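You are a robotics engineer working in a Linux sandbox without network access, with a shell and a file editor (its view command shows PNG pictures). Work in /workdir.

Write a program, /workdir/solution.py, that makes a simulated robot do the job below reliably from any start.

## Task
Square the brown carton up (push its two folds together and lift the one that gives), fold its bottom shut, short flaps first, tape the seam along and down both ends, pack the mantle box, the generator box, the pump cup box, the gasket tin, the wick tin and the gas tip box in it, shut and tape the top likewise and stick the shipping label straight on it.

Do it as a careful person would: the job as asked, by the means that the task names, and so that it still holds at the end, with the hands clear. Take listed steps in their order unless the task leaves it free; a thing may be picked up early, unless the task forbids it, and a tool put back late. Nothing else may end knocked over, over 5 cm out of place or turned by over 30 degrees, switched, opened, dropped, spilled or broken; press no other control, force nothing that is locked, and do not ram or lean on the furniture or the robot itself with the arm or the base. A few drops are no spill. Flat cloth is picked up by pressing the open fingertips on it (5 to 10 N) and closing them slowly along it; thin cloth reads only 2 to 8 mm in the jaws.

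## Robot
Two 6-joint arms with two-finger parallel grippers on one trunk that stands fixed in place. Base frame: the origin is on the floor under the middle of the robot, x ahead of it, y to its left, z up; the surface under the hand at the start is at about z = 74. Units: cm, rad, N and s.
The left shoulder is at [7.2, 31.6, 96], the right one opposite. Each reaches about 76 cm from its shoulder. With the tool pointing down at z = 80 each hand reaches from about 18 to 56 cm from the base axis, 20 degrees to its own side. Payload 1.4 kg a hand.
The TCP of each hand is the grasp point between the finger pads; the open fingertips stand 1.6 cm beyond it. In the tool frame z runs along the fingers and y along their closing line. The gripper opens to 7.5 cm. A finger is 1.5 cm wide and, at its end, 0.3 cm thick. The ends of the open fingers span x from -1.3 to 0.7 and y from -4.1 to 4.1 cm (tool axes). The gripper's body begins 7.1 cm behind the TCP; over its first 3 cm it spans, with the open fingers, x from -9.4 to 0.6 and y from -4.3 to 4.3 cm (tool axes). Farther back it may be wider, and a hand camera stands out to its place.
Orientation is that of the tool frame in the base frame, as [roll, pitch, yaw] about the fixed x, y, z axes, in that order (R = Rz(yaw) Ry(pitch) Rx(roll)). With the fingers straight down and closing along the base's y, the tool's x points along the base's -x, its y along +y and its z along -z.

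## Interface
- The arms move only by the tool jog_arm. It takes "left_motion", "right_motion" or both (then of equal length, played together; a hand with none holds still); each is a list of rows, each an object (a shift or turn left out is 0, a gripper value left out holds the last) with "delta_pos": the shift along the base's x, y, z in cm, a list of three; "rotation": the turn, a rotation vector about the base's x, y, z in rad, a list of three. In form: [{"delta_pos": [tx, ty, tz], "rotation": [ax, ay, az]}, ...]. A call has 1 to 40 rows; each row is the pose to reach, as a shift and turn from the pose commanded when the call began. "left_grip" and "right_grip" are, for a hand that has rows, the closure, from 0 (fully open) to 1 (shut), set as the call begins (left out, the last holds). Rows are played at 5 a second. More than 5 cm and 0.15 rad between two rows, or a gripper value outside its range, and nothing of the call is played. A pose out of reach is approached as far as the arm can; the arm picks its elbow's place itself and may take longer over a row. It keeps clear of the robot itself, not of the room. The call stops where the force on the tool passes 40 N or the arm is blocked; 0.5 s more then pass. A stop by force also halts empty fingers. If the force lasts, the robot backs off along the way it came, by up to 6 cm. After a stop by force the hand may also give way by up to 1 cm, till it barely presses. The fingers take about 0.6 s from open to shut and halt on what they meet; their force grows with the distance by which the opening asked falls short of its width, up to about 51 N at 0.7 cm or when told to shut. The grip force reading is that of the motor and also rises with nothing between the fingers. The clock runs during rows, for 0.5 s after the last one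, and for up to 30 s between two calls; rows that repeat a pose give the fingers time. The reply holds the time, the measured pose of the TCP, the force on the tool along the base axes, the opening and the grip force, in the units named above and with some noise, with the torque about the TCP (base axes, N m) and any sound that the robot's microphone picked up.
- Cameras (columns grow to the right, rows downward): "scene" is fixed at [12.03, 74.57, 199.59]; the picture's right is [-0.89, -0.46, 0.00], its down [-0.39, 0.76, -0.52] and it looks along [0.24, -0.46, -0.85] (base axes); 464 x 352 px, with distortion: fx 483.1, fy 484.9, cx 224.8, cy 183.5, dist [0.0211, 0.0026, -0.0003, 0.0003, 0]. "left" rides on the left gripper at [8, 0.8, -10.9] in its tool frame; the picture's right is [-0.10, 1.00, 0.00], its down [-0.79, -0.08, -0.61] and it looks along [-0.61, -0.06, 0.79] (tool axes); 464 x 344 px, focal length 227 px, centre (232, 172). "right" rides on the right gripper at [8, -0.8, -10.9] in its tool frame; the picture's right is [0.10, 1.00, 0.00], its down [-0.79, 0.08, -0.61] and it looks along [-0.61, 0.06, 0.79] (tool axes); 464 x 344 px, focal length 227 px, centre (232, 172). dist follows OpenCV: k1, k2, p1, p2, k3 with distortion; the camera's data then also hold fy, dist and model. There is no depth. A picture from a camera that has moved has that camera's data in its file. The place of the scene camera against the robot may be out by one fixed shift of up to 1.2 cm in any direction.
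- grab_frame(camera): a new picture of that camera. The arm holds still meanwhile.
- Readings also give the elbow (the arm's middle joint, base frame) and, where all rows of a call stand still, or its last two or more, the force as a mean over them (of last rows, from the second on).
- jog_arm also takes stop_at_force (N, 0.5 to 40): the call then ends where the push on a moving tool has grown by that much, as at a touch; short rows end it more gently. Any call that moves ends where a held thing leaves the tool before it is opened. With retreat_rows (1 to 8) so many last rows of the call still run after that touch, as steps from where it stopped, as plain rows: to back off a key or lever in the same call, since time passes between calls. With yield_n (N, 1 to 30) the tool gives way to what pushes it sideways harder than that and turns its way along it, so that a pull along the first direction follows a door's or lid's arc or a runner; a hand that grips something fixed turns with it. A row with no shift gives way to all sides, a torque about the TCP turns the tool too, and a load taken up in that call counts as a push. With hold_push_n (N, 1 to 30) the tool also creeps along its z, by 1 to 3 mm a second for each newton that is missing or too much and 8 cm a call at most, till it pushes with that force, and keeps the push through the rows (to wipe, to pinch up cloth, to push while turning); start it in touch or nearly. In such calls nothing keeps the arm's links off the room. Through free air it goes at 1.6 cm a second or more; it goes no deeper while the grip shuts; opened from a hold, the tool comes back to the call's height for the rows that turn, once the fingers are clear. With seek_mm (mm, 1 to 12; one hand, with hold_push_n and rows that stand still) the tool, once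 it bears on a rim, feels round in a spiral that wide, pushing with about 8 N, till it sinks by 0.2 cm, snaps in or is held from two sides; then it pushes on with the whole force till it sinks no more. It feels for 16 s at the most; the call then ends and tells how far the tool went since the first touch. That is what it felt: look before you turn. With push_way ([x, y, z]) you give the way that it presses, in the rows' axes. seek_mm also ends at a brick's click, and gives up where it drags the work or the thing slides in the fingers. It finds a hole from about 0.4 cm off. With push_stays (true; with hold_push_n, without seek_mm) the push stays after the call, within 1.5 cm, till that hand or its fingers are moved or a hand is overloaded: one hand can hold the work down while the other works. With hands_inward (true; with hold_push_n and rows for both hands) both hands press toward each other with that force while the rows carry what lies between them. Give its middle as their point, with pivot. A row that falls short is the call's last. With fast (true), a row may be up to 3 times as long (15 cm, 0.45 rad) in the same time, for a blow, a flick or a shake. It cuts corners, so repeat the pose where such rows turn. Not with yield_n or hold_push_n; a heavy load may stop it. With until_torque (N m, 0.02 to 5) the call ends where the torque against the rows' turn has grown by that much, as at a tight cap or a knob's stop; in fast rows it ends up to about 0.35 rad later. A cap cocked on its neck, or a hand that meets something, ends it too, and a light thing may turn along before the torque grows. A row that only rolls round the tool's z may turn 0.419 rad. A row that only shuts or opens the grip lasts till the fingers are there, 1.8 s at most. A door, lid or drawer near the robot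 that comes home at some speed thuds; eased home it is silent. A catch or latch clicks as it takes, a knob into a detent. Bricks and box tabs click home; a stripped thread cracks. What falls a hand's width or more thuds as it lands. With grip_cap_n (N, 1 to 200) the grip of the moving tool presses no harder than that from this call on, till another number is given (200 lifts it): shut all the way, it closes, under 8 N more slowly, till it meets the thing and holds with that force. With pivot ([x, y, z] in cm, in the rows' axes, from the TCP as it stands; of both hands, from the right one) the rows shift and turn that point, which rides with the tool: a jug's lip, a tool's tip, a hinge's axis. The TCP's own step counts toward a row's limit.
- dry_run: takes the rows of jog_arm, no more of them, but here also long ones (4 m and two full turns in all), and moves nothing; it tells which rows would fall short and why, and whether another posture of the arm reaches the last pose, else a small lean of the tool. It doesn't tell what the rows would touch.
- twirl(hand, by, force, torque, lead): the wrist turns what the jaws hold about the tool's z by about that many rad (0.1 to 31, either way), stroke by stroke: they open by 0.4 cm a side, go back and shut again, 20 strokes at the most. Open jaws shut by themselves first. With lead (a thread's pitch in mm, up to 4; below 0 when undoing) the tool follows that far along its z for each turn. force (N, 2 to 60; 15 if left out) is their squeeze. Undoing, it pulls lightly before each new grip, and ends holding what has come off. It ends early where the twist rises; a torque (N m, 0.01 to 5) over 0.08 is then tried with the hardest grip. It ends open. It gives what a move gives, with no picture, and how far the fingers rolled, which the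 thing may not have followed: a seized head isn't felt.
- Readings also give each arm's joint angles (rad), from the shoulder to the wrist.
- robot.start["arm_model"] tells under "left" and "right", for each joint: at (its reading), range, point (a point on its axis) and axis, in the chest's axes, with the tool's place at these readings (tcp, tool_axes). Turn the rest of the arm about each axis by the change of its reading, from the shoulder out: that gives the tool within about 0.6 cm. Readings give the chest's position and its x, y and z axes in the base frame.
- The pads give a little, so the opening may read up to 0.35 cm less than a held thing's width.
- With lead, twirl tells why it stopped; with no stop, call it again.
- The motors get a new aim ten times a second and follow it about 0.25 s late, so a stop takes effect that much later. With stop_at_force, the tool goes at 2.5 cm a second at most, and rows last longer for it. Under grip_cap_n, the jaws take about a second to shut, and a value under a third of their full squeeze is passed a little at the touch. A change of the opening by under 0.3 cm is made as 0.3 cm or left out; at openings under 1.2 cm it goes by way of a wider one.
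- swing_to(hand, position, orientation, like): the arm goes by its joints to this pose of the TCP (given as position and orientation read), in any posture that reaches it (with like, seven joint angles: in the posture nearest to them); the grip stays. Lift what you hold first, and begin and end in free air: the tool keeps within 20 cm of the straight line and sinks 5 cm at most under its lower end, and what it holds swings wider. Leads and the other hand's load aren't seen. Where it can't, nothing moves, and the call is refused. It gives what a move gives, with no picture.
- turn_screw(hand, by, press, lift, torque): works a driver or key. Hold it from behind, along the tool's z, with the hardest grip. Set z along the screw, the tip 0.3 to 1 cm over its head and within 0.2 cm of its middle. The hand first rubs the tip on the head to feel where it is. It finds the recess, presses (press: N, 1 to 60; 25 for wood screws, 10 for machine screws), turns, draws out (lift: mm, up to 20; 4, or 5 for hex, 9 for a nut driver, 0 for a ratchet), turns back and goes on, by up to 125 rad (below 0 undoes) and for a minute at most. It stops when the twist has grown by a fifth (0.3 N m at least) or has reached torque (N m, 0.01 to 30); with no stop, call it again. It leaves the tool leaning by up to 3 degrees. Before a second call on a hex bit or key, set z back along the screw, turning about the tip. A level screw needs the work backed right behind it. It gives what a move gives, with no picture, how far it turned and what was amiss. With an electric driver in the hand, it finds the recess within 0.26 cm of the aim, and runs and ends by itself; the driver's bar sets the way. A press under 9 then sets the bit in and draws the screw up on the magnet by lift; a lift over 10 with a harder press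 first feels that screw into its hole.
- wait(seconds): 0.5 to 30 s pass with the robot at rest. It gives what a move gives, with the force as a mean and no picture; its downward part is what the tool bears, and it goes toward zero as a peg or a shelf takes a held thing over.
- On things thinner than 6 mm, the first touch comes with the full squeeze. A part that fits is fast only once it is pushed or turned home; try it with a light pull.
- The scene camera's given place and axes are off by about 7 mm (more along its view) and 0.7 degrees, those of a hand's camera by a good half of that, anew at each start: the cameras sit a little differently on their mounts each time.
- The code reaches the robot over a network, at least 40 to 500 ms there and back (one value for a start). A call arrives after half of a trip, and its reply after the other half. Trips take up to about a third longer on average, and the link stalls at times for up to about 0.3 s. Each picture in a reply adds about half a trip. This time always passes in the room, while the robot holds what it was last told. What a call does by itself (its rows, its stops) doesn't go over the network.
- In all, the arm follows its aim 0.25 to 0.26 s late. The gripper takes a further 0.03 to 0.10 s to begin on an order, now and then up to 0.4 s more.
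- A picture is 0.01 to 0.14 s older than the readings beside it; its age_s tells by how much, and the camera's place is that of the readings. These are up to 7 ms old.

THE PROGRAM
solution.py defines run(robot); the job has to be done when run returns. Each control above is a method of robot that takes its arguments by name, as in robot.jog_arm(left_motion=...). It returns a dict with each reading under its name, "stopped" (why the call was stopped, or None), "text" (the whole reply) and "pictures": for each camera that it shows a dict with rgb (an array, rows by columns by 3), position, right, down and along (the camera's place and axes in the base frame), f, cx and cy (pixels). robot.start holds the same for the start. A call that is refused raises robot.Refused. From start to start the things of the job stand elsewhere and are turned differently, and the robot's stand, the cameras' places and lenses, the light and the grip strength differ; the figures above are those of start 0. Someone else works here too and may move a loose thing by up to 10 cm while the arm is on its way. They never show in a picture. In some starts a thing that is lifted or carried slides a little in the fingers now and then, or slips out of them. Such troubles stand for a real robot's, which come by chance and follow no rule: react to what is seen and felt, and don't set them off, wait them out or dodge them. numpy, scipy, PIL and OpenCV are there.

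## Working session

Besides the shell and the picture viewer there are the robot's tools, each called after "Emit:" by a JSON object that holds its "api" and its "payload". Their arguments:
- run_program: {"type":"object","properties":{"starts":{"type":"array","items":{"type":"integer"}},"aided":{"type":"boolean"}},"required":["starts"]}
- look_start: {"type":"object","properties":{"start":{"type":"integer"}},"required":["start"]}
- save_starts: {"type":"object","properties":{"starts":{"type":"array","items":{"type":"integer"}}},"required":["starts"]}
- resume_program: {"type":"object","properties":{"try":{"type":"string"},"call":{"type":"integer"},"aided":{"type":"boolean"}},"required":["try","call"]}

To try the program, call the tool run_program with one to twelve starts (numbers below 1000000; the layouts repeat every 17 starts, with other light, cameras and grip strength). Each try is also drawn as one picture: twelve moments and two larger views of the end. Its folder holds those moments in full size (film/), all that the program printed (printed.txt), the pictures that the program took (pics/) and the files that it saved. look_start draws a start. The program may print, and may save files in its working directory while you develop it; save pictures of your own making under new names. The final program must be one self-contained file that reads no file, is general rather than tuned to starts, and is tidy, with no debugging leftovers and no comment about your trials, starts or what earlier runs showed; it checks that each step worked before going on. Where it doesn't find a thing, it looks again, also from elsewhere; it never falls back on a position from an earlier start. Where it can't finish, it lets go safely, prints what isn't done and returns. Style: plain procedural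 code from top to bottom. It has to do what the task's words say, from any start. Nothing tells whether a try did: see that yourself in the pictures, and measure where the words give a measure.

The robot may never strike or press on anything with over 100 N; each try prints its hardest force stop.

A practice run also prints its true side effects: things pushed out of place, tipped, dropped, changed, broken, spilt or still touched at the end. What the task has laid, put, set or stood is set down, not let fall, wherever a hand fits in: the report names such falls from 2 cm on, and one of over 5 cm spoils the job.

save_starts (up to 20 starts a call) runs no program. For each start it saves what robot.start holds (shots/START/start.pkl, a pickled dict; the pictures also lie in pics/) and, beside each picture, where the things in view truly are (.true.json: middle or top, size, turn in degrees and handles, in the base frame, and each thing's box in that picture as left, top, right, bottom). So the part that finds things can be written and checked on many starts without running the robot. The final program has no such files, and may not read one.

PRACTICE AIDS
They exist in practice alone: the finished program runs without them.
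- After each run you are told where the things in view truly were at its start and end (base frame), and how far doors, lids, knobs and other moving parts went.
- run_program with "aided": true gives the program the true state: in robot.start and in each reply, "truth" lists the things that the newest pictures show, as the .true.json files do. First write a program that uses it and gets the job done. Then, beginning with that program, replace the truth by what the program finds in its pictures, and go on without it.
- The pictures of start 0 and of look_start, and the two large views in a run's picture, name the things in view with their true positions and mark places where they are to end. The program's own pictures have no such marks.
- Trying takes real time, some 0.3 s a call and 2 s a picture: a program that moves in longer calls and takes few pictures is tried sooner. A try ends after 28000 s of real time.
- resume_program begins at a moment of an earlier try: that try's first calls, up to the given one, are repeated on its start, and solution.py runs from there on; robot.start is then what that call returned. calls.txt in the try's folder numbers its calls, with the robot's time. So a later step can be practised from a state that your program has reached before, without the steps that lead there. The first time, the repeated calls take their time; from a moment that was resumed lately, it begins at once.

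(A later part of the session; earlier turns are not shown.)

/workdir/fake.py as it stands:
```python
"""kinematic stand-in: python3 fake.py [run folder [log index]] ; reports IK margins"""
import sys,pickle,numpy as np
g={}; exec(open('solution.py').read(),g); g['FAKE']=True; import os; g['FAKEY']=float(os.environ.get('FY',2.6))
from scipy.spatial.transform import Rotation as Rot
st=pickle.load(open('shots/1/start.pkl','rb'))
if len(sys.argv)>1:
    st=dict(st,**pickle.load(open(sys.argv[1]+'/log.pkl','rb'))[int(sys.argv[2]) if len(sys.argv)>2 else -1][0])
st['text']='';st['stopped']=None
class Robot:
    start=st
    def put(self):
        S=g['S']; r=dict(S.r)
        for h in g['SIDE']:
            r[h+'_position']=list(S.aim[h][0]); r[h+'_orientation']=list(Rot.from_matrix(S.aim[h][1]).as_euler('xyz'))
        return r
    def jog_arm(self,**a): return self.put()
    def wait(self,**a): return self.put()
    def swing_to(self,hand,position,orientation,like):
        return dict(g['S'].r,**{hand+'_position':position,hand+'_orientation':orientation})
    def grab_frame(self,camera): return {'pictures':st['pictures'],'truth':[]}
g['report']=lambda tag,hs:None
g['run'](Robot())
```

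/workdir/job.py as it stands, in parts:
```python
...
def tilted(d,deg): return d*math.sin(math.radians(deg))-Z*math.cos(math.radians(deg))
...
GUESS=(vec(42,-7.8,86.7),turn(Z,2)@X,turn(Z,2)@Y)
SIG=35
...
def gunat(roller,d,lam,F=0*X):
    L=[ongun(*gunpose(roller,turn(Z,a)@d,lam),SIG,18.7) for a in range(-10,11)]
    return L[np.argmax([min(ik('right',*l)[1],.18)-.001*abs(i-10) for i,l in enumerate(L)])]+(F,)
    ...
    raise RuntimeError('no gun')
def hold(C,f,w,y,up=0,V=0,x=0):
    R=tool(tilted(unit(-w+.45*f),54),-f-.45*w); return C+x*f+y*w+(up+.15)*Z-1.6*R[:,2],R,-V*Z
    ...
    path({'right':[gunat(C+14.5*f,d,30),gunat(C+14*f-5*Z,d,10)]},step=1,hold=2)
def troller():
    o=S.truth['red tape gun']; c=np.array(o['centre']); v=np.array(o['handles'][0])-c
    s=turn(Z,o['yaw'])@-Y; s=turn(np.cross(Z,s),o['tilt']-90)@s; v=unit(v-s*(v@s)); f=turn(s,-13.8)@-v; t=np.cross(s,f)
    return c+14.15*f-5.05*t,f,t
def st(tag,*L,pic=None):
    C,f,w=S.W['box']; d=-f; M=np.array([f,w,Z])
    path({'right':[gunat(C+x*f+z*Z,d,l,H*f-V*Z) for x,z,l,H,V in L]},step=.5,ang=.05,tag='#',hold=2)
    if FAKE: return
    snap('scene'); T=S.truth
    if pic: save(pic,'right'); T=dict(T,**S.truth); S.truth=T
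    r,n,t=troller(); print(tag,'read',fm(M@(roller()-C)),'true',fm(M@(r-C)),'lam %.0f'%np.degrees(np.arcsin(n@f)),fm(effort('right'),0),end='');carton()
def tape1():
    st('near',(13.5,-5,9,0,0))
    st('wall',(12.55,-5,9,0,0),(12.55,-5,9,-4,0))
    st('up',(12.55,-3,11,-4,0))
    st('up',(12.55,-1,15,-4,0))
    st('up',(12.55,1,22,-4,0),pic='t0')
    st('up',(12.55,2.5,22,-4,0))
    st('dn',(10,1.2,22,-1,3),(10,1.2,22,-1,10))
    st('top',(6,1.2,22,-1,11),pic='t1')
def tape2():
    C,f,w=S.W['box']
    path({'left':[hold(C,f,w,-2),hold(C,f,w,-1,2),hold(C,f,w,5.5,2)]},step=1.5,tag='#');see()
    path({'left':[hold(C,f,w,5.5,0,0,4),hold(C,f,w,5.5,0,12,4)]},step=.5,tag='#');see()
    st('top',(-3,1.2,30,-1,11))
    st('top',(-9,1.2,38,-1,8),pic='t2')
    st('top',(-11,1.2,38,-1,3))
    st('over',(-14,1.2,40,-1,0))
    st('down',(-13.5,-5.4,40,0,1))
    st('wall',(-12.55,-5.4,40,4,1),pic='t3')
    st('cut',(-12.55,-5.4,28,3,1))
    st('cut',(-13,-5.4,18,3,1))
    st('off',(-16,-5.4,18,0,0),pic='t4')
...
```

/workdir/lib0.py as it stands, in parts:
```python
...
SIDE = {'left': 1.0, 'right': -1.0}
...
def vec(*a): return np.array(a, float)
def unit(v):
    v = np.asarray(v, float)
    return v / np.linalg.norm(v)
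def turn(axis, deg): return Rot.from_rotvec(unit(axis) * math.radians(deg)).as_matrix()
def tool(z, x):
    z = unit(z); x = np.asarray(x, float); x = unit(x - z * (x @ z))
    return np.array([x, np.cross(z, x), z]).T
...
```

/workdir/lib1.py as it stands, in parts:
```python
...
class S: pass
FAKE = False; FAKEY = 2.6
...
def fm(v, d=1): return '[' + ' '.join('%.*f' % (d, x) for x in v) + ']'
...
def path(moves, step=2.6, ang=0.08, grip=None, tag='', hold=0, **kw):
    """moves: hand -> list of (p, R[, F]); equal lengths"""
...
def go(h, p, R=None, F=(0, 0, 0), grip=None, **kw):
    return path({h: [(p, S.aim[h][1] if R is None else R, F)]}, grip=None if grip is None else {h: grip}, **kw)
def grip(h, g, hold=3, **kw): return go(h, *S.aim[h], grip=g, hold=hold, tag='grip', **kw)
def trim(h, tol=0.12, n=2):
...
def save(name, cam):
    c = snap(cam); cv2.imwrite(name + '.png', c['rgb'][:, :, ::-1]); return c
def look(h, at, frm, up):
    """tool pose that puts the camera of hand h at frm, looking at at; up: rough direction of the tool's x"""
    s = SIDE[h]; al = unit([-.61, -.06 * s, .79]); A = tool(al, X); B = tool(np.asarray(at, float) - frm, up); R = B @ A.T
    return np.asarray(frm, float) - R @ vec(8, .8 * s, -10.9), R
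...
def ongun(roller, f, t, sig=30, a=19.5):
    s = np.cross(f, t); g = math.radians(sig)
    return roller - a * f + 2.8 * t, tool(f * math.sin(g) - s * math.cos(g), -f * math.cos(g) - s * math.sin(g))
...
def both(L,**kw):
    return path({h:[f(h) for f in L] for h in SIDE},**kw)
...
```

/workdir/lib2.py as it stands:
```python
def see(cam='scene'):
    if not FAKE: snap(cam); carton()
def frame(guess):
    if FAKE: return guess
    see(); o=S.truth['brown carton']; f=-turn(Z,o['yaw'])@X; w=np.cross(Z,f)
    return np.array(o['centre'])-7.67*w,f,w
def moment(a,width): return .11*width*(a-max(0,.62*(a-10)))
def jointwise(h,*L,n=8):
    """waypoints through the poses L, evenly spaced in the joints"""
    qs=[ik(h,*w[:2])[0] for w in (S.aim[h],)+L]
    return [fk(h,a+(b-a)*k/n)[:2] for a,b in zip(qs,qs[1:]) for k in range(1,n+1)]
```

Emit:
{"api": "resume_program", "payload": {"try": "runs/080_start1", "call": 134, "aided": true}}

```text
start 1: the program crashed; ended at 294 s after 9 calls; force stops 0; side effects: or gun is still touched; or carton back bottom is still touched; or carton front bottom is still touched; picture: runs/081_start1/film.png
truly, at the start (base frame, cm): brown carton middle [51.4, 10.1, 74.2], turned -88.0 degrees; mantle box middle [43.4, 39.2, 76.7], turned 67.0 degrees; brown carton inside top [46.9, 9.9, 81.8], turned -88.0 degrees; generator box middle [63.7, 32.1, 76.4], turned 68.0 degrees; pump cup box middle [47.1, 49.1, 76.6], turned 72.0 degrees; gasket tin middle [53.0, 35.1, 76.4], turned 67.0 degrees; wick tin middle [56.9, 45.4, 76.8], turned 72.0 degrees; gas tip box middle [67.6, 42.4, 76.5], turned 72.0 degrees; shipping label middle [54.4, -39.9, 82.7], turned -89.0 degrees; brown carton back bottom flap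 middle [43.0, -5.2, 75.1], turned to 0.0 degrees (shut 90.0, open 0.0); brown carton front bottom flap middle [42.5, 9.8, 74.2], turned to 0.0 degrees (shut 90.0, open 0.0); brown carton left bottom flap middle [42.8, 13.3, 74.8], turned to 0.0 degrees (shut 90.0, open 0.0); brown carton back wall middle [51.9, -4.9, 75.1], turned to 178.0 degrees (shut 90.0, open 0.0); brown carton left wall middle [51.3, 13.6, 74.8], turned to 2.0 degrees (shut 90.0, open 0.0); brown carton back top flap middle [60.7, -4.7, 75.1], turned to 0.0 degrees (shut 90.0, open 0.0); red tape gun middle [53.5, -24.4, 78.1], turned 1.0 degrees
truly, at the end (base frame, cm): brown carton middle [42.2, 0.9, 86.6], turned -177.0 degrees; mantle box middle [43.4, 39.2, 76.7], turned 67.0 degrees; generator box middle [63.7, 32.1, 76.4], turned 68.0 degrees; pump cup box middle [47.1, 49.1, 76.6], turned 72.0 degrees; gasket tin middle [53.0, 35.1, 76.4], turned 67.0 degrees; wick tin middle [56.9, 45.4, 76.8], turned 72.0 degrees; gas tip box middle [67.6, 42.4, 76.5], turned 72.0 degrees; shipping label middle [54.4, -39.9, 82.7], turned -89.0 degrees; brown carton back bottom flap middle [42.1, -10.9, 93.0], turned to 70.2 degrees (shut 90.0, open 0.0); brown carton front bottom flap middle [42.4, -2.6, 93.1], turned to 68.1 degrees (shut 90.0, open 0.0); brown carton right bottom flap middle [34.9, -7.2, 91.4], turned to 89.2 degrees (shut 90.0, open 0.0); red tape gun middle [52.1, -25.1, 87.7], turned 1.0 degrees; brown carton back wall middle [42.3, -14.4, 86.6], turned to 92.4 degrees (shut 90.0, open 0.0); brown carton left bottom flap middle [49.6, -6.3, 91.0], turned to 94.4 degrees (shut 90.0, open 0.0); brown carton right wall middle [31.1, -7.3, 86.6], turned to 87.6 degrees (shut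 90.0, open 0.0); brown carton left wall middle [53.4, -6.3, 86.6], turned to 87.6 degrees (shut 90.0, open 0.0)
truly, parts that move: brown carton back bottom flap turns from 90 (shut) to 0 (open) degrees: 0 at the start, 0 to 85.5 on the way, 70.2 at the end; brown carton front bottom flap turns from 90 (shut) to 0 (open) degrees: 0 at the start, 0 to 77.9 on the way, 68.1 at the end; brown carton left bottom flap turns from 90 (shut) to 0 (open) degrees: 0 at the start, 0 to 94.7 on the way, 94.4 at the end; brown carton back wall turns from 90 (shut) to 0 (open) degrees: 178 at the start, 91.1 to 178 on the way, 92.4 at the end; brown carton left wall turns from 90 (shut) to 0 (open) degrees: 2 at the start, 2 to 88.9 on the way, 87.6 at the end; brown carton back top flap turns from 90 (shut) to 0 (open) degrees: 0 at the start, 0 to 0.1 on the way, 0.1 at the end; brown carton right bottom flap turns from 90 (shut) to 0 (open) degrees: 87.9 at the start, 87.6 to 89.5 on the way, 89.2 at the end; brown carton right wall turns from 90 (shut) to 0 (open) degrees: 88.6 at the start, 87.6 to 88.9 on the way, 87.6 at the end
-- press_flaps 134
   T 135 bbf=48 fbf=48 lbf=94 | carton [42.3 -0.1 86.6] y-179 t90 | gun [53.7 -24.9 89.0] y1 t1
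137  l p[42.0 -9.6 93.4] e[0.1 -0.5 -0.1] a[-0 -1 -0] F[-1 -2 8] w0.00  
   T 138 bbf=70 fbf=67 rbf=89 lbf=94 lw=89 | carton [42.3 0.0 86.6] y-179 t90 | gun [53.8 -25.0 89.2] y1 t1
139  l p[41.9 -9.1 92.7] e[-0.0 -0.5 -0.8] a[1 -0 -0] F[2 -4 6] w0.00  
   T 140 bbf=76 fbf=72 rbf=89 lw=89 | carton [42.2 0.6 86.6] y-178 t90 | gun [53.8 -25.0 89.2] y1 t1
[-2.3 3.4 -5.4] [-0.02 0.02 0.06 0.14 0.04 -0.03]
141  l p[41.6 -8.5 91.8] e[-0.3 0.1 -1.6] a[2 1 0] F[2 -3 8] w0.00  
   T 142 bbf=86 fbf=78 rbf=90 lbf=94 lw=88 | carton [42.1 1.1 86.6] y-178 t90 | gun [53.8 -25.0 89.3] y1 t1
[-3.0 3.9 -6.6] [-0.01 0.04 0.06 0.17 0.05 -0.04]
143  l p[42.0 -9.3 93.3] e[0.1 -0.7 -0.2] a[-1 -2 -1] F[-0 0 1] w0.00 stopped in row 3 (left hand): the arm was blocked (hand on something outside); the commanded pose is now the m 
Traceback (most recent call last):
  File "solution.py", line 460, in run
    print('--',f.__name__,S.n); f()
                                ~^^
  File "solution.py", line 404, in press_flaps
    assert go('left',*hold(C,f,w,-2,0,V),hold=1);see()
           ~~^^^^^^^^^^^^^^^^^^^^^^^^^^^^^^^^^^^
AssertionError
```

```bash
cd /workdir; python3 - <<'E'
s=open('job.py').read()
a=s.index("def hold("); b=s.index("def troller():")
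s=s[:a]+'''def hold(C,f,w,up=0,V=0,y=0):
    d=unit(f-.25*w); R=tool(tilted(d,33+2*up),-d); return C-1.5*f+y*w+(up-.06*V)*Z-1.6*R[:,2],R,-V*Z
def anchor(C,f,w,up=0,V=0,y=5.8):
    d=unit(.45*f-w); R=tool(tilted(d,38),-f-.45*w); return C+3*f+y*w+(up-.08*V)*Z-1.6*R[:,2],R,-V*Z
def press_flaps():
    C,f,w=frame(GUESS); C[2]=92.4
    path({'left':[hold(C,f,w,10),hold(C,f,w,5.5)]},grip={'left':0},tag='#')
    path({'left':[hold(C,f,w,3,1),hold(C,f,w,1.2,6)]},step=.5,tag='#');see()
    go('left',*hold(C,f,w,1.2,7),grip=.6,hold=4,tag='#');see()
    go('left',*hold(C,f,w,0,13),hold=1);see()
def gun_up():
    C,f,w=frame(GUESS); C[2]=92.4; S.W['box']=C,f,w; d=-f
    p,R=S.aim['right'][:2]
    L=jointwise('right',(p+vec(-4,0,8),turn(Y,-12)@R),gunat(C+16*f-19*w+6*Z,turn(Z,-12)@d,55),gunat(C+15*f-10*w+2*Z,turn(Z,-7)@d,28),gunat(C+14.5*f-2*Z,d,18),n=6)
    if FAKE: print('CLOSE',*[fm(p+R@S.W['load_right'][2],0) for p,R in L])
    path({'right':L},step=2,hold=2);see()
'''+s[b:]
s=s.replace("""    path({'left':[hold(C,f,w,-2),hold(C,f,w,-1,2),hold(C,f,w,5.5,2)]},step=1.5,tag='#');see()
    path({'left':[hold(C,f,w,5.5,0,0,4),hold(C,f,w,5.5,0,12,4)]},step=.5,tag='#');see()""","""    path({'left':[hold(C,f,w),hold(C,f,w,2.5),hold(C,f,w,3,0,9),anchor(C,f,w,2.5,0,8),anchor(C,f,w,1.5)]},step=1.5,tag='#');see()
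    path({'left':[anchor(C,f,w),anchor(C,f,w,0,11)]},step=.5,tag='#',grip={'left':1});see()""")
s=s.replace("(12.55,1,22,","(12.55,1,16,").replace("(12.55,2.5,22,","(12.55,2.5,16,").replace("(10,1.2,22,-1,3),(10,1.2,22,-1,10)","(10,1.2,16,-1,3),(10,1.2,16,-1,10)").replace("(6,1.2,22,-1,11)","(7,1.2,15,-1,10)")
open('job.py','w').write(s)
E
python3 mk.py runs/080_start1 take_gun
```

```text
-- press_flaps 134
-- gun_up 138
CLOSE [67 -29 91] [67 -29 93] [66 -29 95] [65 -29 97] [64 -29 99] [63 -29 101] [64 -30 100] [63 -31 100] [63 -30 99] [62 -30 98] [61 -28 98] [59 -26 98] [59 -25 98] [59 -23 97] [59 -22 96] [59 -20 96] [58 -19 95] [57 -17 94] [57 -16 94] [57 -14 93] [57 -12 93] [57 -11 92] [57 -9 91] [56 -7 90]
-- tape1 140
-- tape2 148
CLOSE -0.5 pair 50 call 148 row 2/32 [37.9 -6.0 89.2] [46.2 -7.9 109.5]
CLOSE 1.5 pair 34 call 149 row 4/10 [43.5 -0.3 90.8] [46.2 -7.9 109.5]
resume call 134
```

Emit:
{"api": "resume_program", "payload": {"try": "runs/080_start1", "call": 134, "aided": true}}

```text
start 1: the program ran to its end; ended at 340 s after 55 calls; force stops 0; side effects: or gun is still touched; or carton back bottom is still touched; picture: runs/082_start1/film.png
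truly, at the start (base frame, cm): brown carton middle [51.4, 10.1, 74.2], turned -88.0 degrees; mantle box middle [43.4, 39.2, 76.7], turned 67.0 degrees; brown carton inside top [46.9, 9.9, 81.8], turned -88.0 degrees; generator box middle [63.7, 32.1, 76.4], turned 68.0 degrees; pump cup box middle [47.1, 49.1, 76.6], turned 72.0 degrees; gasket tin middle [53.0, 35.1, 76.4], turned 67.0 degrees; wick tin middle [56.9, 45.4, 76.8], turned 72.0 degrees; gas tip box middle [67.6, 42.4, 76.5], turned 72.0 degrees; shipping label middle [54.4, -39.9, 82.7], turned -89.0 degrees; brown carton back bottom flap middle [43.0, -5.2, 75.1], turned to 0.0 degrees (shut 90.0, open 0.0); brown carton front bottom flap middle [42.5, 9.8, 74.2], turned to 0.0 degrees (shut 90.0, open 0.0); brown carton left bottom flap middle [42.8, 13.3, 74.8], turned to 0.0 degrees (shut 90.0, open 0.0); brown carton back wall middle [51.9, -4.9, 75.1], turned to 178.0 degrees (shut 90.0, open 0.0); brown carton left wall middle [51.3, 13.6, 74.8], turned to 2.0 degrees (shut 90.0, open 0.0); brown carton back top flap middle [60.7, -4.7, 75.1], turned to 0.0 degrees (shut 90.0, open 0.0); red tape gun middle [53.5, -24.4, 78.1], turned 1.0 degrees
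truly, at the end (base frame, cm): brown carton middle [42.2, -0.4, 86.6], turned -180.0 degrees; mantle box middle [43.4, 39.2, 76.7], turned 67.0 degrees; brown carton inside top [42.3, -8.0, 91.1], turned -180.0 degrees; generator box middle [63.7, 32.1, 76.4], turned 68.0 degrees; pump cup box middle [47.1, 49.1, 76.6], turned 72.0 degrees; gasket tin middle [53.0, 35.1, 76.4], turned 67.0 degrees; wick tin middle [56.9, 45.4, 76.8], turned 72.0 degrees; gas tip box middle [67.6, 42.4, 76.5], turned 72.0 degrees; shipping label middle [54.4, -39.9, 82.7], turned -89.0 degrees; brown carton front bottom flap middle [42.2, -4.2, 91.7], turned to 90.4 degrees (shut 90.0, open 0.0); brown carton back bottom flap middle [42.4, -11.9, 91.7], turned to 90.5 degrees (shut 90.0, open 0.0); brown carton right bottom flap middle [35.0, -8.1, 91.1], turned to 92.7 degrees (shut 90.0, open 0.0); red tape gun middle [49.7, -7.9, 107.9], turned 2.0 degrees; brown carton left bottom flap middle [49.7, -8.0, 91.0], turned to 94.4 degrees (shut 90.0, open 0.0); brown carton right wall middle [31.1, -8.2, 86.6], turned to 90.3 degrees (shut 90.0, open 0.0); brown carton right top flap middle [31.2, -8.1, 78.1], turned to 0.8 degrees (shut 90.0, open 0.0)
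truly, parts that move: brown carton back bottom flap turns from 90 (shut) to 0 (open) degrees: 0 at the start, 0 to 90.5 on the way, 90.5 at the end; brown carton front bottom flap turns from 90 (shut) to 0 (open) degrees: 0 at the start, 0 to 90.4 on the way, 90.4 at the end; brown carton left bottom flap turns from 90 (shut) to 0 (open) degrees: 0 at the start, 0 to 94.5 on the way, 94.4 at the end; brown carton back wall turns from 90 (shut) to 0 (open) degrees: 178 at the start, 89.6 to 178 on the way, 89.7 at the end; brown carton left wall turns from 90 (shut) to 0 (open) degrees: 2 at the start, 2 to 2 on the way, 2 at the end; brown carton back top flap turns from 90 (shut) to 0 (open) degrees: 0 at the start, 0 to 0.1 on the way, 0.1 at the end; brown carton right wall turns from 90 (shut) to 0 (open) degrees: 88.9 at the start, 88.9 to 90.4 on the way, 90.3 at the end; brown carton right bottom flap turns from 90 (shut) to 0 (open) degrees: 88.4 at the start, 88.4 to 92.7 on the way, 92.7 at the end
ached as far as the arm can: row 1 (row 1: the arm would meet the other arm; short by 1.1 cm and 0.035 rad)
top read [6.1 -0.1 0.8] true [4.8 -0.2 0.7] lam 10 [0 0 0]   T 175 fbf=90 bbf=90 rbf=93 lbf=94 | carton [42.2 -0.4 86.6] y-180 t90 | gun [49.7 -7.9 107.9] y2 t91
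176 # r p[46.9 -7.6 112.1] e[19.6 0.8 1.6] a[-1 19 -5] F[5 0 7] w2.18  right hand out of reach, approached as far as the arm can: row 1 (row 1: the arm would meet the other arm; short by 1.1 cm and 0.035 rad)
over read [6.1 -0.1 0.8] true [4.8 -0.2 0.7] lam 10 [0 0 0]   T 177 fbf=90 bbf=90 rbf=93 lbf=94 | carton [42.2 -0.4 86.6] y-180 t90 | gun [49.7 -7.9 107.9] y2 t91
178 # r p[46.9 -7.6 112.1] e[18.9 0.8 6.1] a[-1 18 -5] F[5 -0 6] w2.18  right hand out of reach, approached as far as the arm can: row 1 (row 1: the arm would meet the other arm; short by 1.0 cm and 0.035 rad)
down read [6.1 -0.1 0.8] true [4.8 -0.2 0.7] lam 10 [0 0 0]   T 179 fbf=90 bbf=90 rbf=93 lbf=94 | carton [42.2 -0.4 86.6] y-180 t90 | gun [49.7 -7.9 107.9] y2 t91
180 # r p[46.9 -7.6 112.1] e[18.9 0.7 6.3] a[-1 19 -4] F[6 -0 6] w2.18  right hand out of reach, approached as far as the arm can: row 1 (row 1: the arm would meet the other arm; short by 1.0 cm and 0.035 rad)
wall read [6.1 -0.0 0.8] true [4.8 -0.2 0.7] lam 10 [0 0 0]   T 182 fbf=90 bbf=90 rbf=93 lbf=94 | carton [42.2 -0.4 86.6] y-180 t90 | gun [49.7 -7.9 107.9] y2 t91
183 # r p[46.9 -7.6 112.1] e[18.7 0.5 5.8] a[-1 12 -5] F[5 -0 6] w2.18  right hand out of reach, approached as far as the arm can: row 1 (row 1: the arm would meet the other arm; short by 1.0 cm and 0.035 rad)
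cut read [6.1 -0.0 0.8] true [4.8 -0.2 0.7] lam 10 [0 0 0]   T 184 fbf=90 bbf=90 rbf=93 lbf=94 | carton [42.2 -0.4 86.6] y-180 t90 | gun [49.7 -7.9 107.9] y2 t91
185 # r p[46.9 -7.6 112.1] e[18.8 0.2 5.8] a[-0 4 -5] F[4 0 6] w2.18  right hand out of reach, approached as far as the arm can: row 1 (row 1: the arm would meet the other arm; short by 1.0 cm and 0.035 rad)
cut read [6.1 -0.0 0.8] true [4.8 -0.2 0.7] lam 10 [0 0 0]   T 186 fbf=90 bbf=90 rbf=93 lbf=94 | carton [42.2 -0.4 86.6] y-180 t90 | gun [49.7 -7.9 107.9] y2 t91
187 # r p[46.9 -7.6 112.1] e[19.0 0.3 5.1] a[-0 4 -6] F[5 0 6] w2.18  right hand out of reach, approached as far as the arm can: row 1 (row 1: the arm would meet the other arm; short by 1.1 cm and 0.035 rad)
off read [6.1 -0.0 0.8] true [4.8 -0.2 0.7] lam 10 [0 0 0]   T 189 fbf=90 bbf=90 rbf=93 lbf=94 | carton [42.2 -0.4 86.6] y-180 t90 | gun [49.7 -7.9 107.9] y2 t91
```

```bash
cd /workdir && head -26 runs/082_start1/printed.txt | cut -c1-215; python3 - <<'E'
import cv2,glob,numpy as np
fs=sorted(glob.glob('runs/082_start1/film/*.png')); print([f[-8:-4] for f in fs])
ims=[cv2.imread(f) for f in fs]
H,W=ims[0].shape[:2]
cr=[cv2.resize(ims[i][0:int(H*.6),int(W*.35):int(W*.8)],None,fx=1.5,fy=1.5,interpolation=cv2.INTER_CUBIC) for i in (4,6,11)]
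t=[cv2.resize(cv2.imread('runs/082_start1/t%d.png'%i),cr[0].shape[1::-1]) for i in (0,1,2)]
cv2.imwrite('v/m.png',np.vstack([np.hstack(cr[:3]),np.hstack(t)]))
E
```

```text
-- press_flaps 134
   T 135 bbf=48 fbf=48 lbf=94 | carton [42.3 -0.1 86.6] y-179 t90 | gun [53.7 -24.9 89.0] y1 t1
   T 138 bbf=56 rbf=88 fbf=74 lbf=94 | carton [42.3 -0.1 86.6] y-179 t90 | gun [53.8 -24.9 89.2] y1 t1
   T 140 bbf=78 rbf=89 fbf=83 lbf=94 | carton [42.3 0.1 86.6] y180 t90 | gun [53.8 -25.0 89.2] y1 t1
141  l p[40.2 -7.8 93.0] e[0.1 -0.2 0.0] a[-0 -0 0] F[-4 4 13] w3.00  
   T 142 bbf=89 rbf=91 fbf=90 lbf=94 | carton [42.3 0.1 86.6] y180 t90 | gun [53.8 -25.0 89.2] y1 t1
-- gun_up 142
   T 143 bbf=89 rbf=91 fbf=90 lbf=94 | carton [42.3 0.1 86.6] y180 t90 | gun [53.8 -25.0 89.3] y1 t1
144  r p[51.4 -15.2 112.3] e[-0.2 0.1 0.4] a[1 -0 0] F[-11 3 -9] w2.18  
145  r p[53.4 -7.4 109.6] e[-0.3 0.2 0.5] a[1 -0 0] F[-8 1 -7] w2.18  
   T 146 bbf=89 rbf=91 fbf=90 lbf=94 | carton [42.3 0.1 86.6] y180 t90 | gun [56.5 -7.7 105.4] y3 t91
-- tape1 146
near read [13.4 0.2 -4.5] true [11.9 0.1 -4.7] lam 5 [-1 -1 0]   T 148 bbf=89 rbf=91 fbf=90 lbf=94 | carton [42.3 0.1 86.6] y180 t90 | gun [57.9 -7.7 102.2] y1 t91
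149 # r p[54.6 -7.3 106.6] e[-0.1 0.3 0.3] a[0 -1 0] F[4 1 -5] w2.18  heard: rip
wall read [12.8 0.3 -4.7] true [11.8 -0.2 -5.0] lam 7 [-5 -2 2]   T 150 bbf=89 rbf=91 fbf=90 lbf=94 | carton [42.3 0.0 86.6] y-180 t90 | gun [57.4 -7.7 102.1] y1 t90
151 # r p[54.0 -7.4 108.2] e[0.0 0.2 -0.1] a[0 -1 0] F[11 0 -4] w2.18  heard: rip
up read [12.8 0.4 -3.1] true [11.8 -0.3 -3.4] lam 8 [-5 -1 0]   T 152 bbf=89 rbf=91 fbf=90 lbf=94 | carton [42.3 0.0 86.6] y-180 t90 | gun [57.0 -7.8 103.7] y2 t90
153 # r p[52.7 -7.5 110.3] e[-0.0 0.1 0.1] a[1 -1 0] F[11 -1 -2] w2.18  heard: rip
up read [12.8 0.3 -0.8] true [11.7 -0.2 -1.3] lam 12 [-4 -1 -1]   T 154 bbf=89 rbf=91 fbf=90 lbf=94 | carton [42.3 0.0 86.6] y-180 t90 | gun [55.9 -7.9 106.0] y3 t91
155 # r p[50.7 -7.2 112.6] e[-1.7 0.3 0.4] a[2 7 0] F[-5 -2 -6] w2.18  heard: rip
up read [8.4 1.0 1.3] true [6.9 -0.2 1.1] lam 4 [-1 0 -1]   T 157 bbf=89 rbf=91 fbf=90 lbf=94 | carton [42.3 0.0 86.6] y-180 t90 | gun [53.1 -7.4 108.0] y13 t92
up read [7.6 1.3 2.3] true [6.3 -0.4 2.1] lam 2 [-1 -1 -0]   T 159 bbf=89 rbf=91 fbf=90 lbf=94 | carton [42.3 0.0 86.6] y-180 t90 | gun [52.8 -7.2 108.9] y17 t92
160 # r p[48.9 -7.3 112.2] e[-0.9 0.3 -0.2] a[1 4 0] F[1 1 6] w2.18  heard: rip
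dn read [7.8 0.6 0.9] true [6.3 0.2 0.9] lam 8 [-0 -1 -9]   T 161 bbf=89 rbf=92 fbf=90 lbf=94 | carton [42.3 0.0 86.6] y-180 t90 | gun [51.6 -7.5 108.0] y7 t92
top read [6.2 0.1 0.9] true [4.8 -0.2 0.9] lam 10 [-1 -0 -10]   T 164 bbf=89 rbf=92 fbf=90 lbf=94 | carton [42.3 0.0 86.6] y-180 t90 | gun [49.7 -7.9 108.1] y3 t91
-- tape2 164
['277s', '278s', '290s', '302s', '309s', '314s', '323s', '327s', '331s', '334s', '338s', '340s']
```

View /workdir/v/m.png

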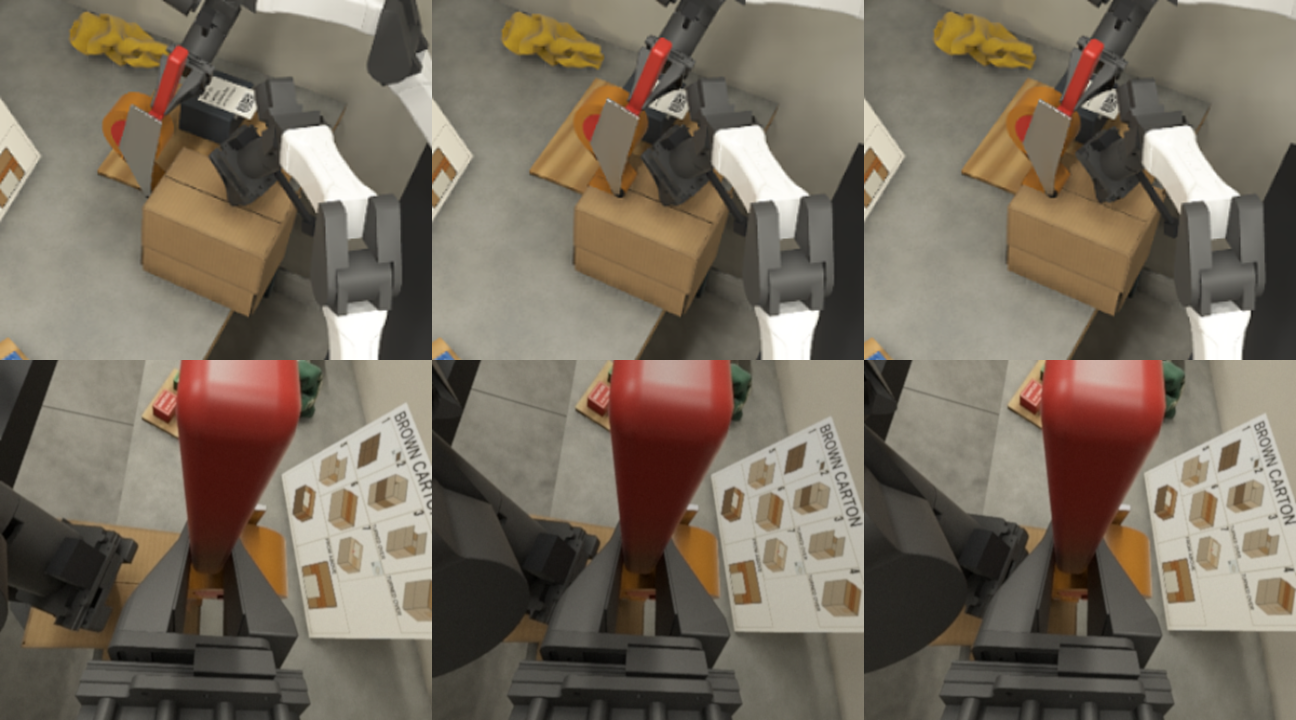

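```bash
cd /workdir; sed -n 27,32p runs/082_start1/printed.txt | cut -c1-250; python3 - <<'E'
s=open('job.py').read()
s=s.replace("R=tool(tilted(d,33+2*up),-d); return C-1.5*f","R=tool(tilted(d,38+1.5*up),-d); return C-2*f")
s=s.replace("""    st('up',(12.55,1,16,-4,0),pic='t0')
    st('up',(12.55,2.5,16,-4,0))
    st('dn',(10,1.2,16,-1,3),(10,1.2,16,-1,10))
    st('top',(7,1.2,15,-1,10),pic='t1')""","""    st('up',(12.55,0,15,-2,0),(12,1.8,15,-1.5,0))
    st('dn',(9,1.8,15,0,0),(9,1.2,15,0,3),(9,1,15,0,9))""")
s=s.replace("[hold(C,f,w),hold(C,f,w,2.5),hold(C,f,w,3,0,9),anchor(C,f,w,2.5,0,8),anchor(C,f,w,1.5)]","[hold(C,f,w,-.4),hold(C-2*f,f,w,2,0,1),hold(C-2*f,f,w,3,0,10),anchor(C,f,w,2.5,0,9),anchor(C,f,w,1.5)]")
s=s.replace("R=tool(tilted(d,38),-f-.45*w); return C+3*f","R=tool(tilted(d,42),-f-.45*w); return C+2*f")
s=s.replace("st('top',(-3,1.2,30,-1,11))","st('top',(3,1,25,-1,9),(-3,1,30,-1,9))")
open('job.py','w').write(s)
E
python3 mk.py runs/080_start1 take_gun | grep -v "^CLOSE \["
```

```text
165 # l p[40.3 -7.9 93.1] e[-4.6 -7.1 -2.0] a[40 -28 -24] F[-1 1 3] w3.04  left hand out of reach, approached as far as the arm can: row 5 (row 5: the arm would meet the other arm; short by 0.6 cm and 0.017 rad)
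   T 166 bbf=89 rbf=92 fbf=90 lbf=94 | carton [42.3 0.0 86.6] y-180 t90 | gun [49.7 -7.9 108.1] y3 t91
167 # l p[40.3 -7.5 93.1] e[-4.6 -6.6 0.3] a[41 -28 -24] F[3 -3 4] w0.00  left hand out of reach, approached as far as the arm can: row 1 (row 1: the arm would meet the other arm; short by 0.8 cm and 0.07 rad)
   T 168 fbf=90 bbf=90 rbf=92 lbf=94 | carton [42.2 -0.4 86.6] y-180 t90 | gun [49.7 -7.9 107.9] y2 t91
169 # r p[46.9 -7.6 112.1] e[14.6 0.1 0.9] a[-0 17 -1] F[6 -1 8] w2.18  right hand out of reach, approached as far as the arm can: row 1 (row 1: the arm would meet the other arm; short by 0.5 cm and 0.0 rad)
top read [6.1 -0.1 0.8] true [4.8 -0.2 0.7] lam 10 [0 0 0]   T 170 fbf=90 bbf=90 rbf=93 lbf=94 | carton [42.2 -0.4 86.6] y-180 t90 | gun [49.7 -7.9 107.9] y2 t91
-- press_flaps 134
-- gun_up 138
-- tape1 140
-- tape2 146
resume call 134
```

Emit:
{"api": "resume_program", "payload": {"try": "runs/080_start1", "call": 134, "aided": true}}

```text
start 1: the program ran to its end; ended at 365 s after 49 calls; force stops 0; side effects: or gun is still touched; or carton front bottom is still touched; picture: runs/083_start1/film.png
truly, at the start (base frame, cm): brown carton middle [51.4, 10.1, 74.2], turned -88.0 degrees; mantle box middle [43.4, 39.2, 76.7], turned 67.0 degrees; brown carton inside top [46.9, 9.9, 81.8], turned -88.0 degrees; generator box middle [63.7, 32.1, 76.4], turned 68.0 degrees; pump cup box middle [47.1, 49.1, 76.6], turned 72.0 degrees; gasket tin middle [53.0, 35.1, 76.4], turned 67.0 degrees; wick tin middle [56.9, 45.4, 76.8], turned 72.0 degrees; gas tip box middle [67.6, 42.4, 76.5], turned 72.0 degrees; shipping label middle [54.4, -39.9, 82.7], turned -89.0 degrees; brown carton back bottom flap middle [43.0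, -5.2, 75.1], turned to 0.0 degrees (shut 90.0, open 0.0); brown carton front bottom flap middle [42.5, 9.8, 74.2], turned to 0.0 degrees (shut 90.0, open 0.0); brown carton left bottom flap middle [42.8, 13.3, 74.8], turned to 0.0 degrees (shut 90.0, open 0.0); brown carton back wall middle [51.9, -4.9, 75.1], turned to 178.0 degrees (shut 90.0, open 0.0); brown carton left wall middle [51.3, 13.6, 74.8], turned to 2.0 degrees (shut 90.0, open 0.0); brown carton back top flap middle [60.7, -4.7, 75.1], turned to 0.0 degrees (shut 90.0, open 0.0); red tape gun middle [53.5, -24.4, 78.1], turned 1.0 degrees
truly, at the end (base frame, cm): brown carton middle [42.3, -1.0, 86.6], turned -178.0 degrees; mantle box middle [43.4, 39.2, 76.7], turned 67.0 degrees; brown carton inside top [42.6, -8.7, 91.1], turned -178.0 degrees; generator box middle [63.7, 32.1, 76.4], turned 68.0 degrees; pump cup box middle [47.1, 49.1, 76.6], turned 72.0 degrees; gasket tin middle [53.0, 35.1, 76.4], turned 67.0 degrees; wick tin middle [56.9, 45.4, 76.8], turned 72.0 degrees; gas tip box middle [67.6, 42.4, 76.5], turned 72.0 degrees; shipping label middle [54.4, -39.9, 82.7], turned -89.0 degrees; brown carton front bottom flap middle [42.5, -4.8, 91.7], turned to 90.5 degrees (shut 90.0, open 0.0); red tape gun middle [26.1, -8.6, 102.0], turned 8.0 degrees; brown carton back bottom flap middle [42.7, -12.5, 91.7], turned to 90.4 degrees (shut 90.0, open 0.0); brown carton right wall middle [31.4, -9.2, 86.6], turned to 89.5 degrees (shut 90.0, open 0.0); brown carton front top flap middle [42.3, -1.0, 77.8], turned to -0.5 degrees (shut 90.0, open 0.0); brown carton back wall middle [42.9, -16.4, 86.6], turned to 90.5 degrees (shut 90.0, open 0.0); brown carton left top flap middle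 [53.8, -8.2, 78.2], turned to -1.0 degrees (shut 90.0, open 0.0)
truly, parts that move: brown carton back bottom flap turns from 90 (shut) to 0 (open) degrees: 0 at the start, 0 to 90.5 on the way, 90.4 at the end; brown carton front bottom flap turns from 90 (shut) to 0 (open) degrees: 0 at the start, 0 to 90.6 on the way, 90.5 at the end; brown carton left bottom flap turns from 90 (shut) to 0 (open) degrees: 0 at the start, 0 to 94.5 on the way, 94.5 at the end; brown carton back wall turns from 90 (shut) to 0 (open) degrees: 178 at the start, 90.4 to 178 on the way, 90.5 at the end; brown carton left wall turns from 90 (shut) to 0 (open) degrees: 2 at the start, 2 to 2 on the way, 2 at the end; brown carton back top flap turns from 90 (shut) to 0 (open) degrees: 0 at the start, 0 to 0.2 on the way, 0.2 at the end; brown carton right wall turns from 90 (shut) to 0 (open) degrees: 88.9 at the start, 88.9 to 89.6 on the way, 89.5 at the end; brown carton right bottom flap turns from 90 (shut) to 0 (open) degrees: 88.3 at the start, 88.3 to 93.6 on the way, 92.8 at the end
rip
up read [12.7 0.3 -1.0] true [11.6 -0.2 -1.5] lam 12 [-4 -0 -1]   T 154 rbf=93 fbf=91 bbf=90 lbf=94 | carton [42.2 -0.8 86.6] y-179 t90 | gun [56.0 -8.5 105.8] y3 t91
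up read [10.3 0.4 1.4] true [8.9 0.1 1.0] lam 8 [-0 -1 0]   T 156 rbf=93 fbf=91 bbf=90 lbf=94 | carton [42.2 -0.8 86.6] y-179 t90 | gun [54.4 -8.3 108.1] y2 t91
157 # r p[49.0 -8.3 112.1] e[-0.2 -0.0 -0.1] a[-0 1 -0] F[5 -2 7] w2.18  heard: rip
dn read [8.5 -0.1 0.8] true [7.1 -0.4 0.8] lam 11 [0 -0 -8]   T 158 rbf=94 fbf=91 bbf=90 | carton [42.2 -0.8 86.6] y-179 t90 | gun [51.8 -8.6 108.0] y1 t90
-- tape2 158
   T 160 fbf=90 bbf=90 rbf=94 | carton [42.2 -0.7 86.6] y-179 t90 | gun [51.8 -8.6 108.0] y2 t90
   T 162 fbf=90 rbf=94 bbf=90 | carton [42.2 -0.9 86.6] y-179 t90 | gun [51.8 -8.6 107.9] y1 t90
163 # r p[32.1 -8.6 111.1] e[-0.3 -0.0 0.1] a[0 1 -0] F[3 -2 7] w2.18  heard: rip, rip, rip, rip
top read [-3.5 0.1 1.0] true [-4.7 0.1 0.5] lam 26 [-1 -0 -9]   T 164 fbf=90 rbf=94 bbf=90 | carton [42.2 -0.9 86.6] y-179 t90 | gun [36.0 -8.7 107.8] y2 t91
165 # r p[23.8 -8.8 110.1] e[-0.3 0.0 0.0] a[0 1 0] F[2 -1 4] w2.18  heard: rip, rip, rip
top read [-9.5 0.1 1.1] true [-10.6 0.1 0.4] lam 34 [-1 -0 -8]   T 167 fbf=90 bbf=90 rbf=94 | carton [42.2 -0.9 86.6] y-179 t90 | gun [28.0 -8.9 107.3] y3 t91
top read [-13.8 -0.5 -1.5] true [-15.2 -1.0 -2.5] lam 27 [-0 -1 -0]   T 169 fbf=90 rbf=94 bbf=90 | carton [42.2 -0.9 86.6] y-179 t90 | gun [25.1 -9.4 104.8] y1 t89
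over read [-15.0 0.3 1.1] true [-16.2 0.1 0.0] lam 35 [0 1 -1]   T 171 fbf=90 rbf=93 bbf=90 | carton [42.2 -0.9 86.6] y-179 t90 | gun [22.2 -9.3 106.9] y7 t91
down read [-14.2 -0.2 -5.8] true [-15.4 -0.5 -6.9] lam 35 [1 1 -1]   T 173 fbf=90 rbf=93 bbf=90 | carton [42.2 -0.9 86.6] y-179 t90 | gun [23.0 -9.4 100.0] y4 t90
174 # r p[20.6 -9.7 102.8] e[0.6 -0.2 -0.4] a[-1 -1 -2] F[-6 2 -6] w2.18  heard: snap
wall read [-11.8 -0.8 -5.7] true [-13.3 -1.1 -6.9] lam 36 [3 0 0]   T 176 fbf=90 rbf=93 bbf=90 | carton [42.3 -1.0 86.6] y-178 t90 | gun [24.7 -9.6 99.9] y2 t89
cut read [-12.2 0.6 -4.9] true [-14.0 0.4 -5.8] lam 24 [1 -3 1]   T 178 fbf=90 rbf=93 bbf=90 | carton [42.3 -1.0 86.6] y-178 t90 | gun [27.1 -8.6 101.6] y7 t91
cut read [-12.5 1.0 -4.3] true [-14.4 0.7 -4.9] lam 15 [2 -1 -1]   T 180 fbf=90 rbf=93 bbf=90 | carton [42.3 -1.0 86.6] y-178 t90 | gun [29.1 -8.2 102.5] y10 t92
off read [-15.8 0.6 -4.7] true [-17.4 0.2 -5.4] lam 15 [-0 -0 -0]   T 183 fbf=90 rbf=93 bbf=90 | carton [42.3 -1.0 86.6] y-178 t90 | gun [26.1 -8.6 102.0] y8 t91
```

```bash
cd /workdir && python3 - <<'E'
import cv2,glob,numpy as np
fs=sorted(glob.glob('runs/083_start1/film/*.png')); print([f[-8:-4] for f in fs])
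ims=[cv2.imread(f) for f in fs]
H,W=ims[0].shape[:2]
cr=[cv2.resize(ims[i][0:int(H*.6),int(W*.35):int(W*.8)],None,fx=1.5,fy=1.5,interpolation=cv2.INTER_CUBIC) for i in (8,9,11)]
t=[cv2.resize(cv2.imread('runs/083_start1/t%d.png'%i),cr[0].shape[1::-1]) for i in (2,3,4)]
cv2.imwrite('v/m.png',np.vstack([np.hstack(cr[:3]),np.hstack(t)]))
E
```

```text
['277s', '278s', '290s', '301s', '307s', '312s', '327s', '338s', '346s', '353s', '362s', '365s']
```

View /workdir/v/m.png

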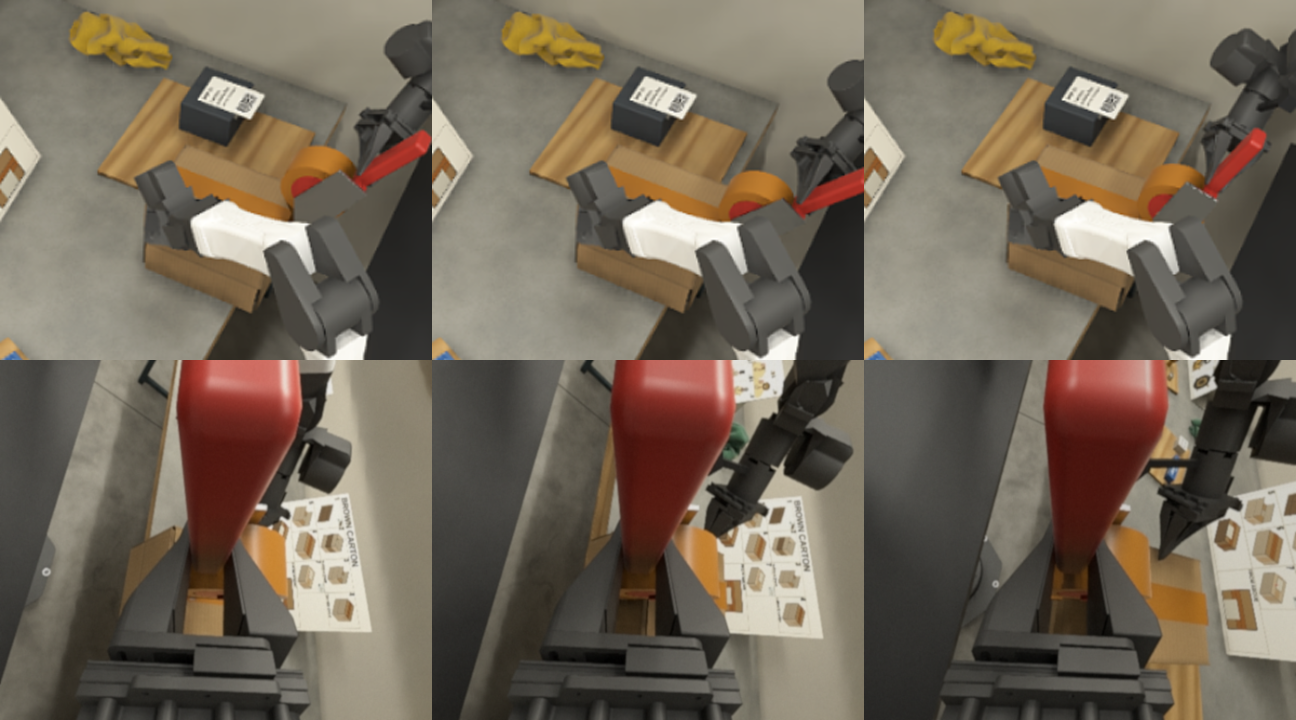

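```bash
cd /workdir
python3 - <<'E'
s=open('job.py').read()
b=s.index("STAGES=")
s=s[:b]+'''def put_gun():
    C,f,w=S.W['box']; d=-f; r,gf,gt=S.W['gun']; p,R=ongun(r,gf,gt,SIG,18.7)
    path({'left':[anchor(C,f,w),anchor(C,f,w,4,0,10),anchor(C,f,w,8,0,22)]},step=2,tag='#')
    L=jointwise('right',gunat(C-15*f+2*Z,d,30)[:2],gunat(C-8*f+5*Z,d,40)[:2],gunat(C+10*f-8*w+7*Z,d,60)[:2],(p+vec(-4,0,19),turn(Y,-12)@R),(p+8*Z,R),n=6)
    if FAKE: print('CLOSE',*[fm(p+R@S.W['load_right'][2],0) for p,R in L])
    path({'right':L},step=2.5,hold=2,tag='#');trim('right');see()
    go('right',p+.3*Z,R,step=.6,tag='#'); S.W['load_right']=(0,0*X,0*X)
    go('right',p,R,hold=8,tag='#'); grip('right',.3)
    path({'right':[(p-6*R[:,2],R),(p-12*R[:,2]+8*Z,R)]},tag='#');see()
def inspect():
    C,f,w=S.W['box']
    go('right',*look('right',C-11*f-3*Z,C+vec(-24,-12,6),-Z),tag='#',grip=0); save('e1','right')
    go('right',vec(36,-26,100),tool(vec(.4,.3,-1),-Y),tag='#')
def clamp(h,G,w,th,gap=0,F=0):
    """hand h on the long wall, on the axis w through G, pitched forward by th"""
    o=SIDE[h]*w; R=turn(w,-th)@tool(tilted(-o,48),o)
    return G+(8.2+gap)*o-1.5*R[:,2],R,-F*o
def roll(G,w,G2,w2,top):
    both([lambda h:clamp(h,G+8*Z,w,60,7),lambda h:clamp(h,G,w,85,3)],grip={'left':.45,'right':.45},tag='#',step=2.5,ang=.1)
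    both([lambda h:clamp(h,G,w,85),lambda h:clamp(h,G,w,85,0,6)],step=.6,tag='#',hold=2);see()
    M=(G+G2)/2*[1,1,0]+top*Z
    both([lambda h:clamp(h,G+2*Z,w,85,0,6),lambda h:clamp(h,M,w2,55,0,6),lambda h:clamp(h,M,w2,25,0,6),lambda h:clamp(h,G2+1.5*Z,w2,-5,0,6)],step=1,ang=.06,tag='#',hold=2);see()
    both([lambda h:clamp(h,G2-.5*Z,w2,-5,0,6),lambda h:clamp(h,G2-.5*Z,w2,-5)],step=.5,tag='#',hold=1)
    both([lambda h:clamp(h,G2,w2,-5,3),lambda h:clamp(h,G2+8*Z,w2,20,7)],step=1.5,tag='#');see()
def flip1():
    C,f,w=frame(GUESS); C[2]=86.7
    roll(C+1*f,w,vec(47,1,84.4),Y,93)
def flip2():
    roll(vec(45,1,86.4),Y,vec(44,1,81.4),Y,91)
'''+s[b:].replace("tape2]","tape2,put_gun,inspect,flip1,flip2]")
open('job.py','w').write(s)
E
python3 mk.py runs/083_start1 tape2
```

```text
-- put_gun 183
CLOSE [27 -9 88] [27 -9 89] [27 -9 91] [27 -9 92] [27 -9 93] [27 -9 94] [29 -9 95] [30 -9 95] [31 -9 96] [32 -8 96] [33 -8 97] [34 -9 97] [38 -9 98] [41 -10 98] [44 -11 99] [47 -12 99] [50 -14 99] [52 -16 99] [56 -20 99] [58 -23 99] [60 -25 99] [62 -27 100] [63 -28 101] [63 -29 101] [64 -29 99] [65 -29 96] [66 -29 94] [67 -29 91] [67 -29 89] [68 -29 86]
-- inspect 190
-- flip1 193
MARGIN -0.47 right # 193 [42.4 -20.1 86.8] [-0.00 0.88 2.80 -2.01 0.70 -1.58]
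MARGIN -0.49 right # 194 [42.3 -17.6 86.8] [0.11 0.88 2.79 -2.02 0.81 -1.56]
MARGIN -0.44 right # 195 [42.3 -17.1 87.8] [0.13 0.81 2.81 -1.97 0.83 -1.56]
-- flip2 198
MARGIN -0.40 left # 198 [44.0 13.3 86.5] [0.30 0.87 2.70 -1.93 1.03 -1.54]
MARGIN -0.39 left # 199 [44.0 12.7 86.5] [0.32 0.87 2.70 -1.93 1.05 -1.54]
MARGIN -0.31 left # 200 [44.0 10.3 87.5] [0.41 0.80 2.68 -1.85 1.14 -1.53]
resume call 183
```

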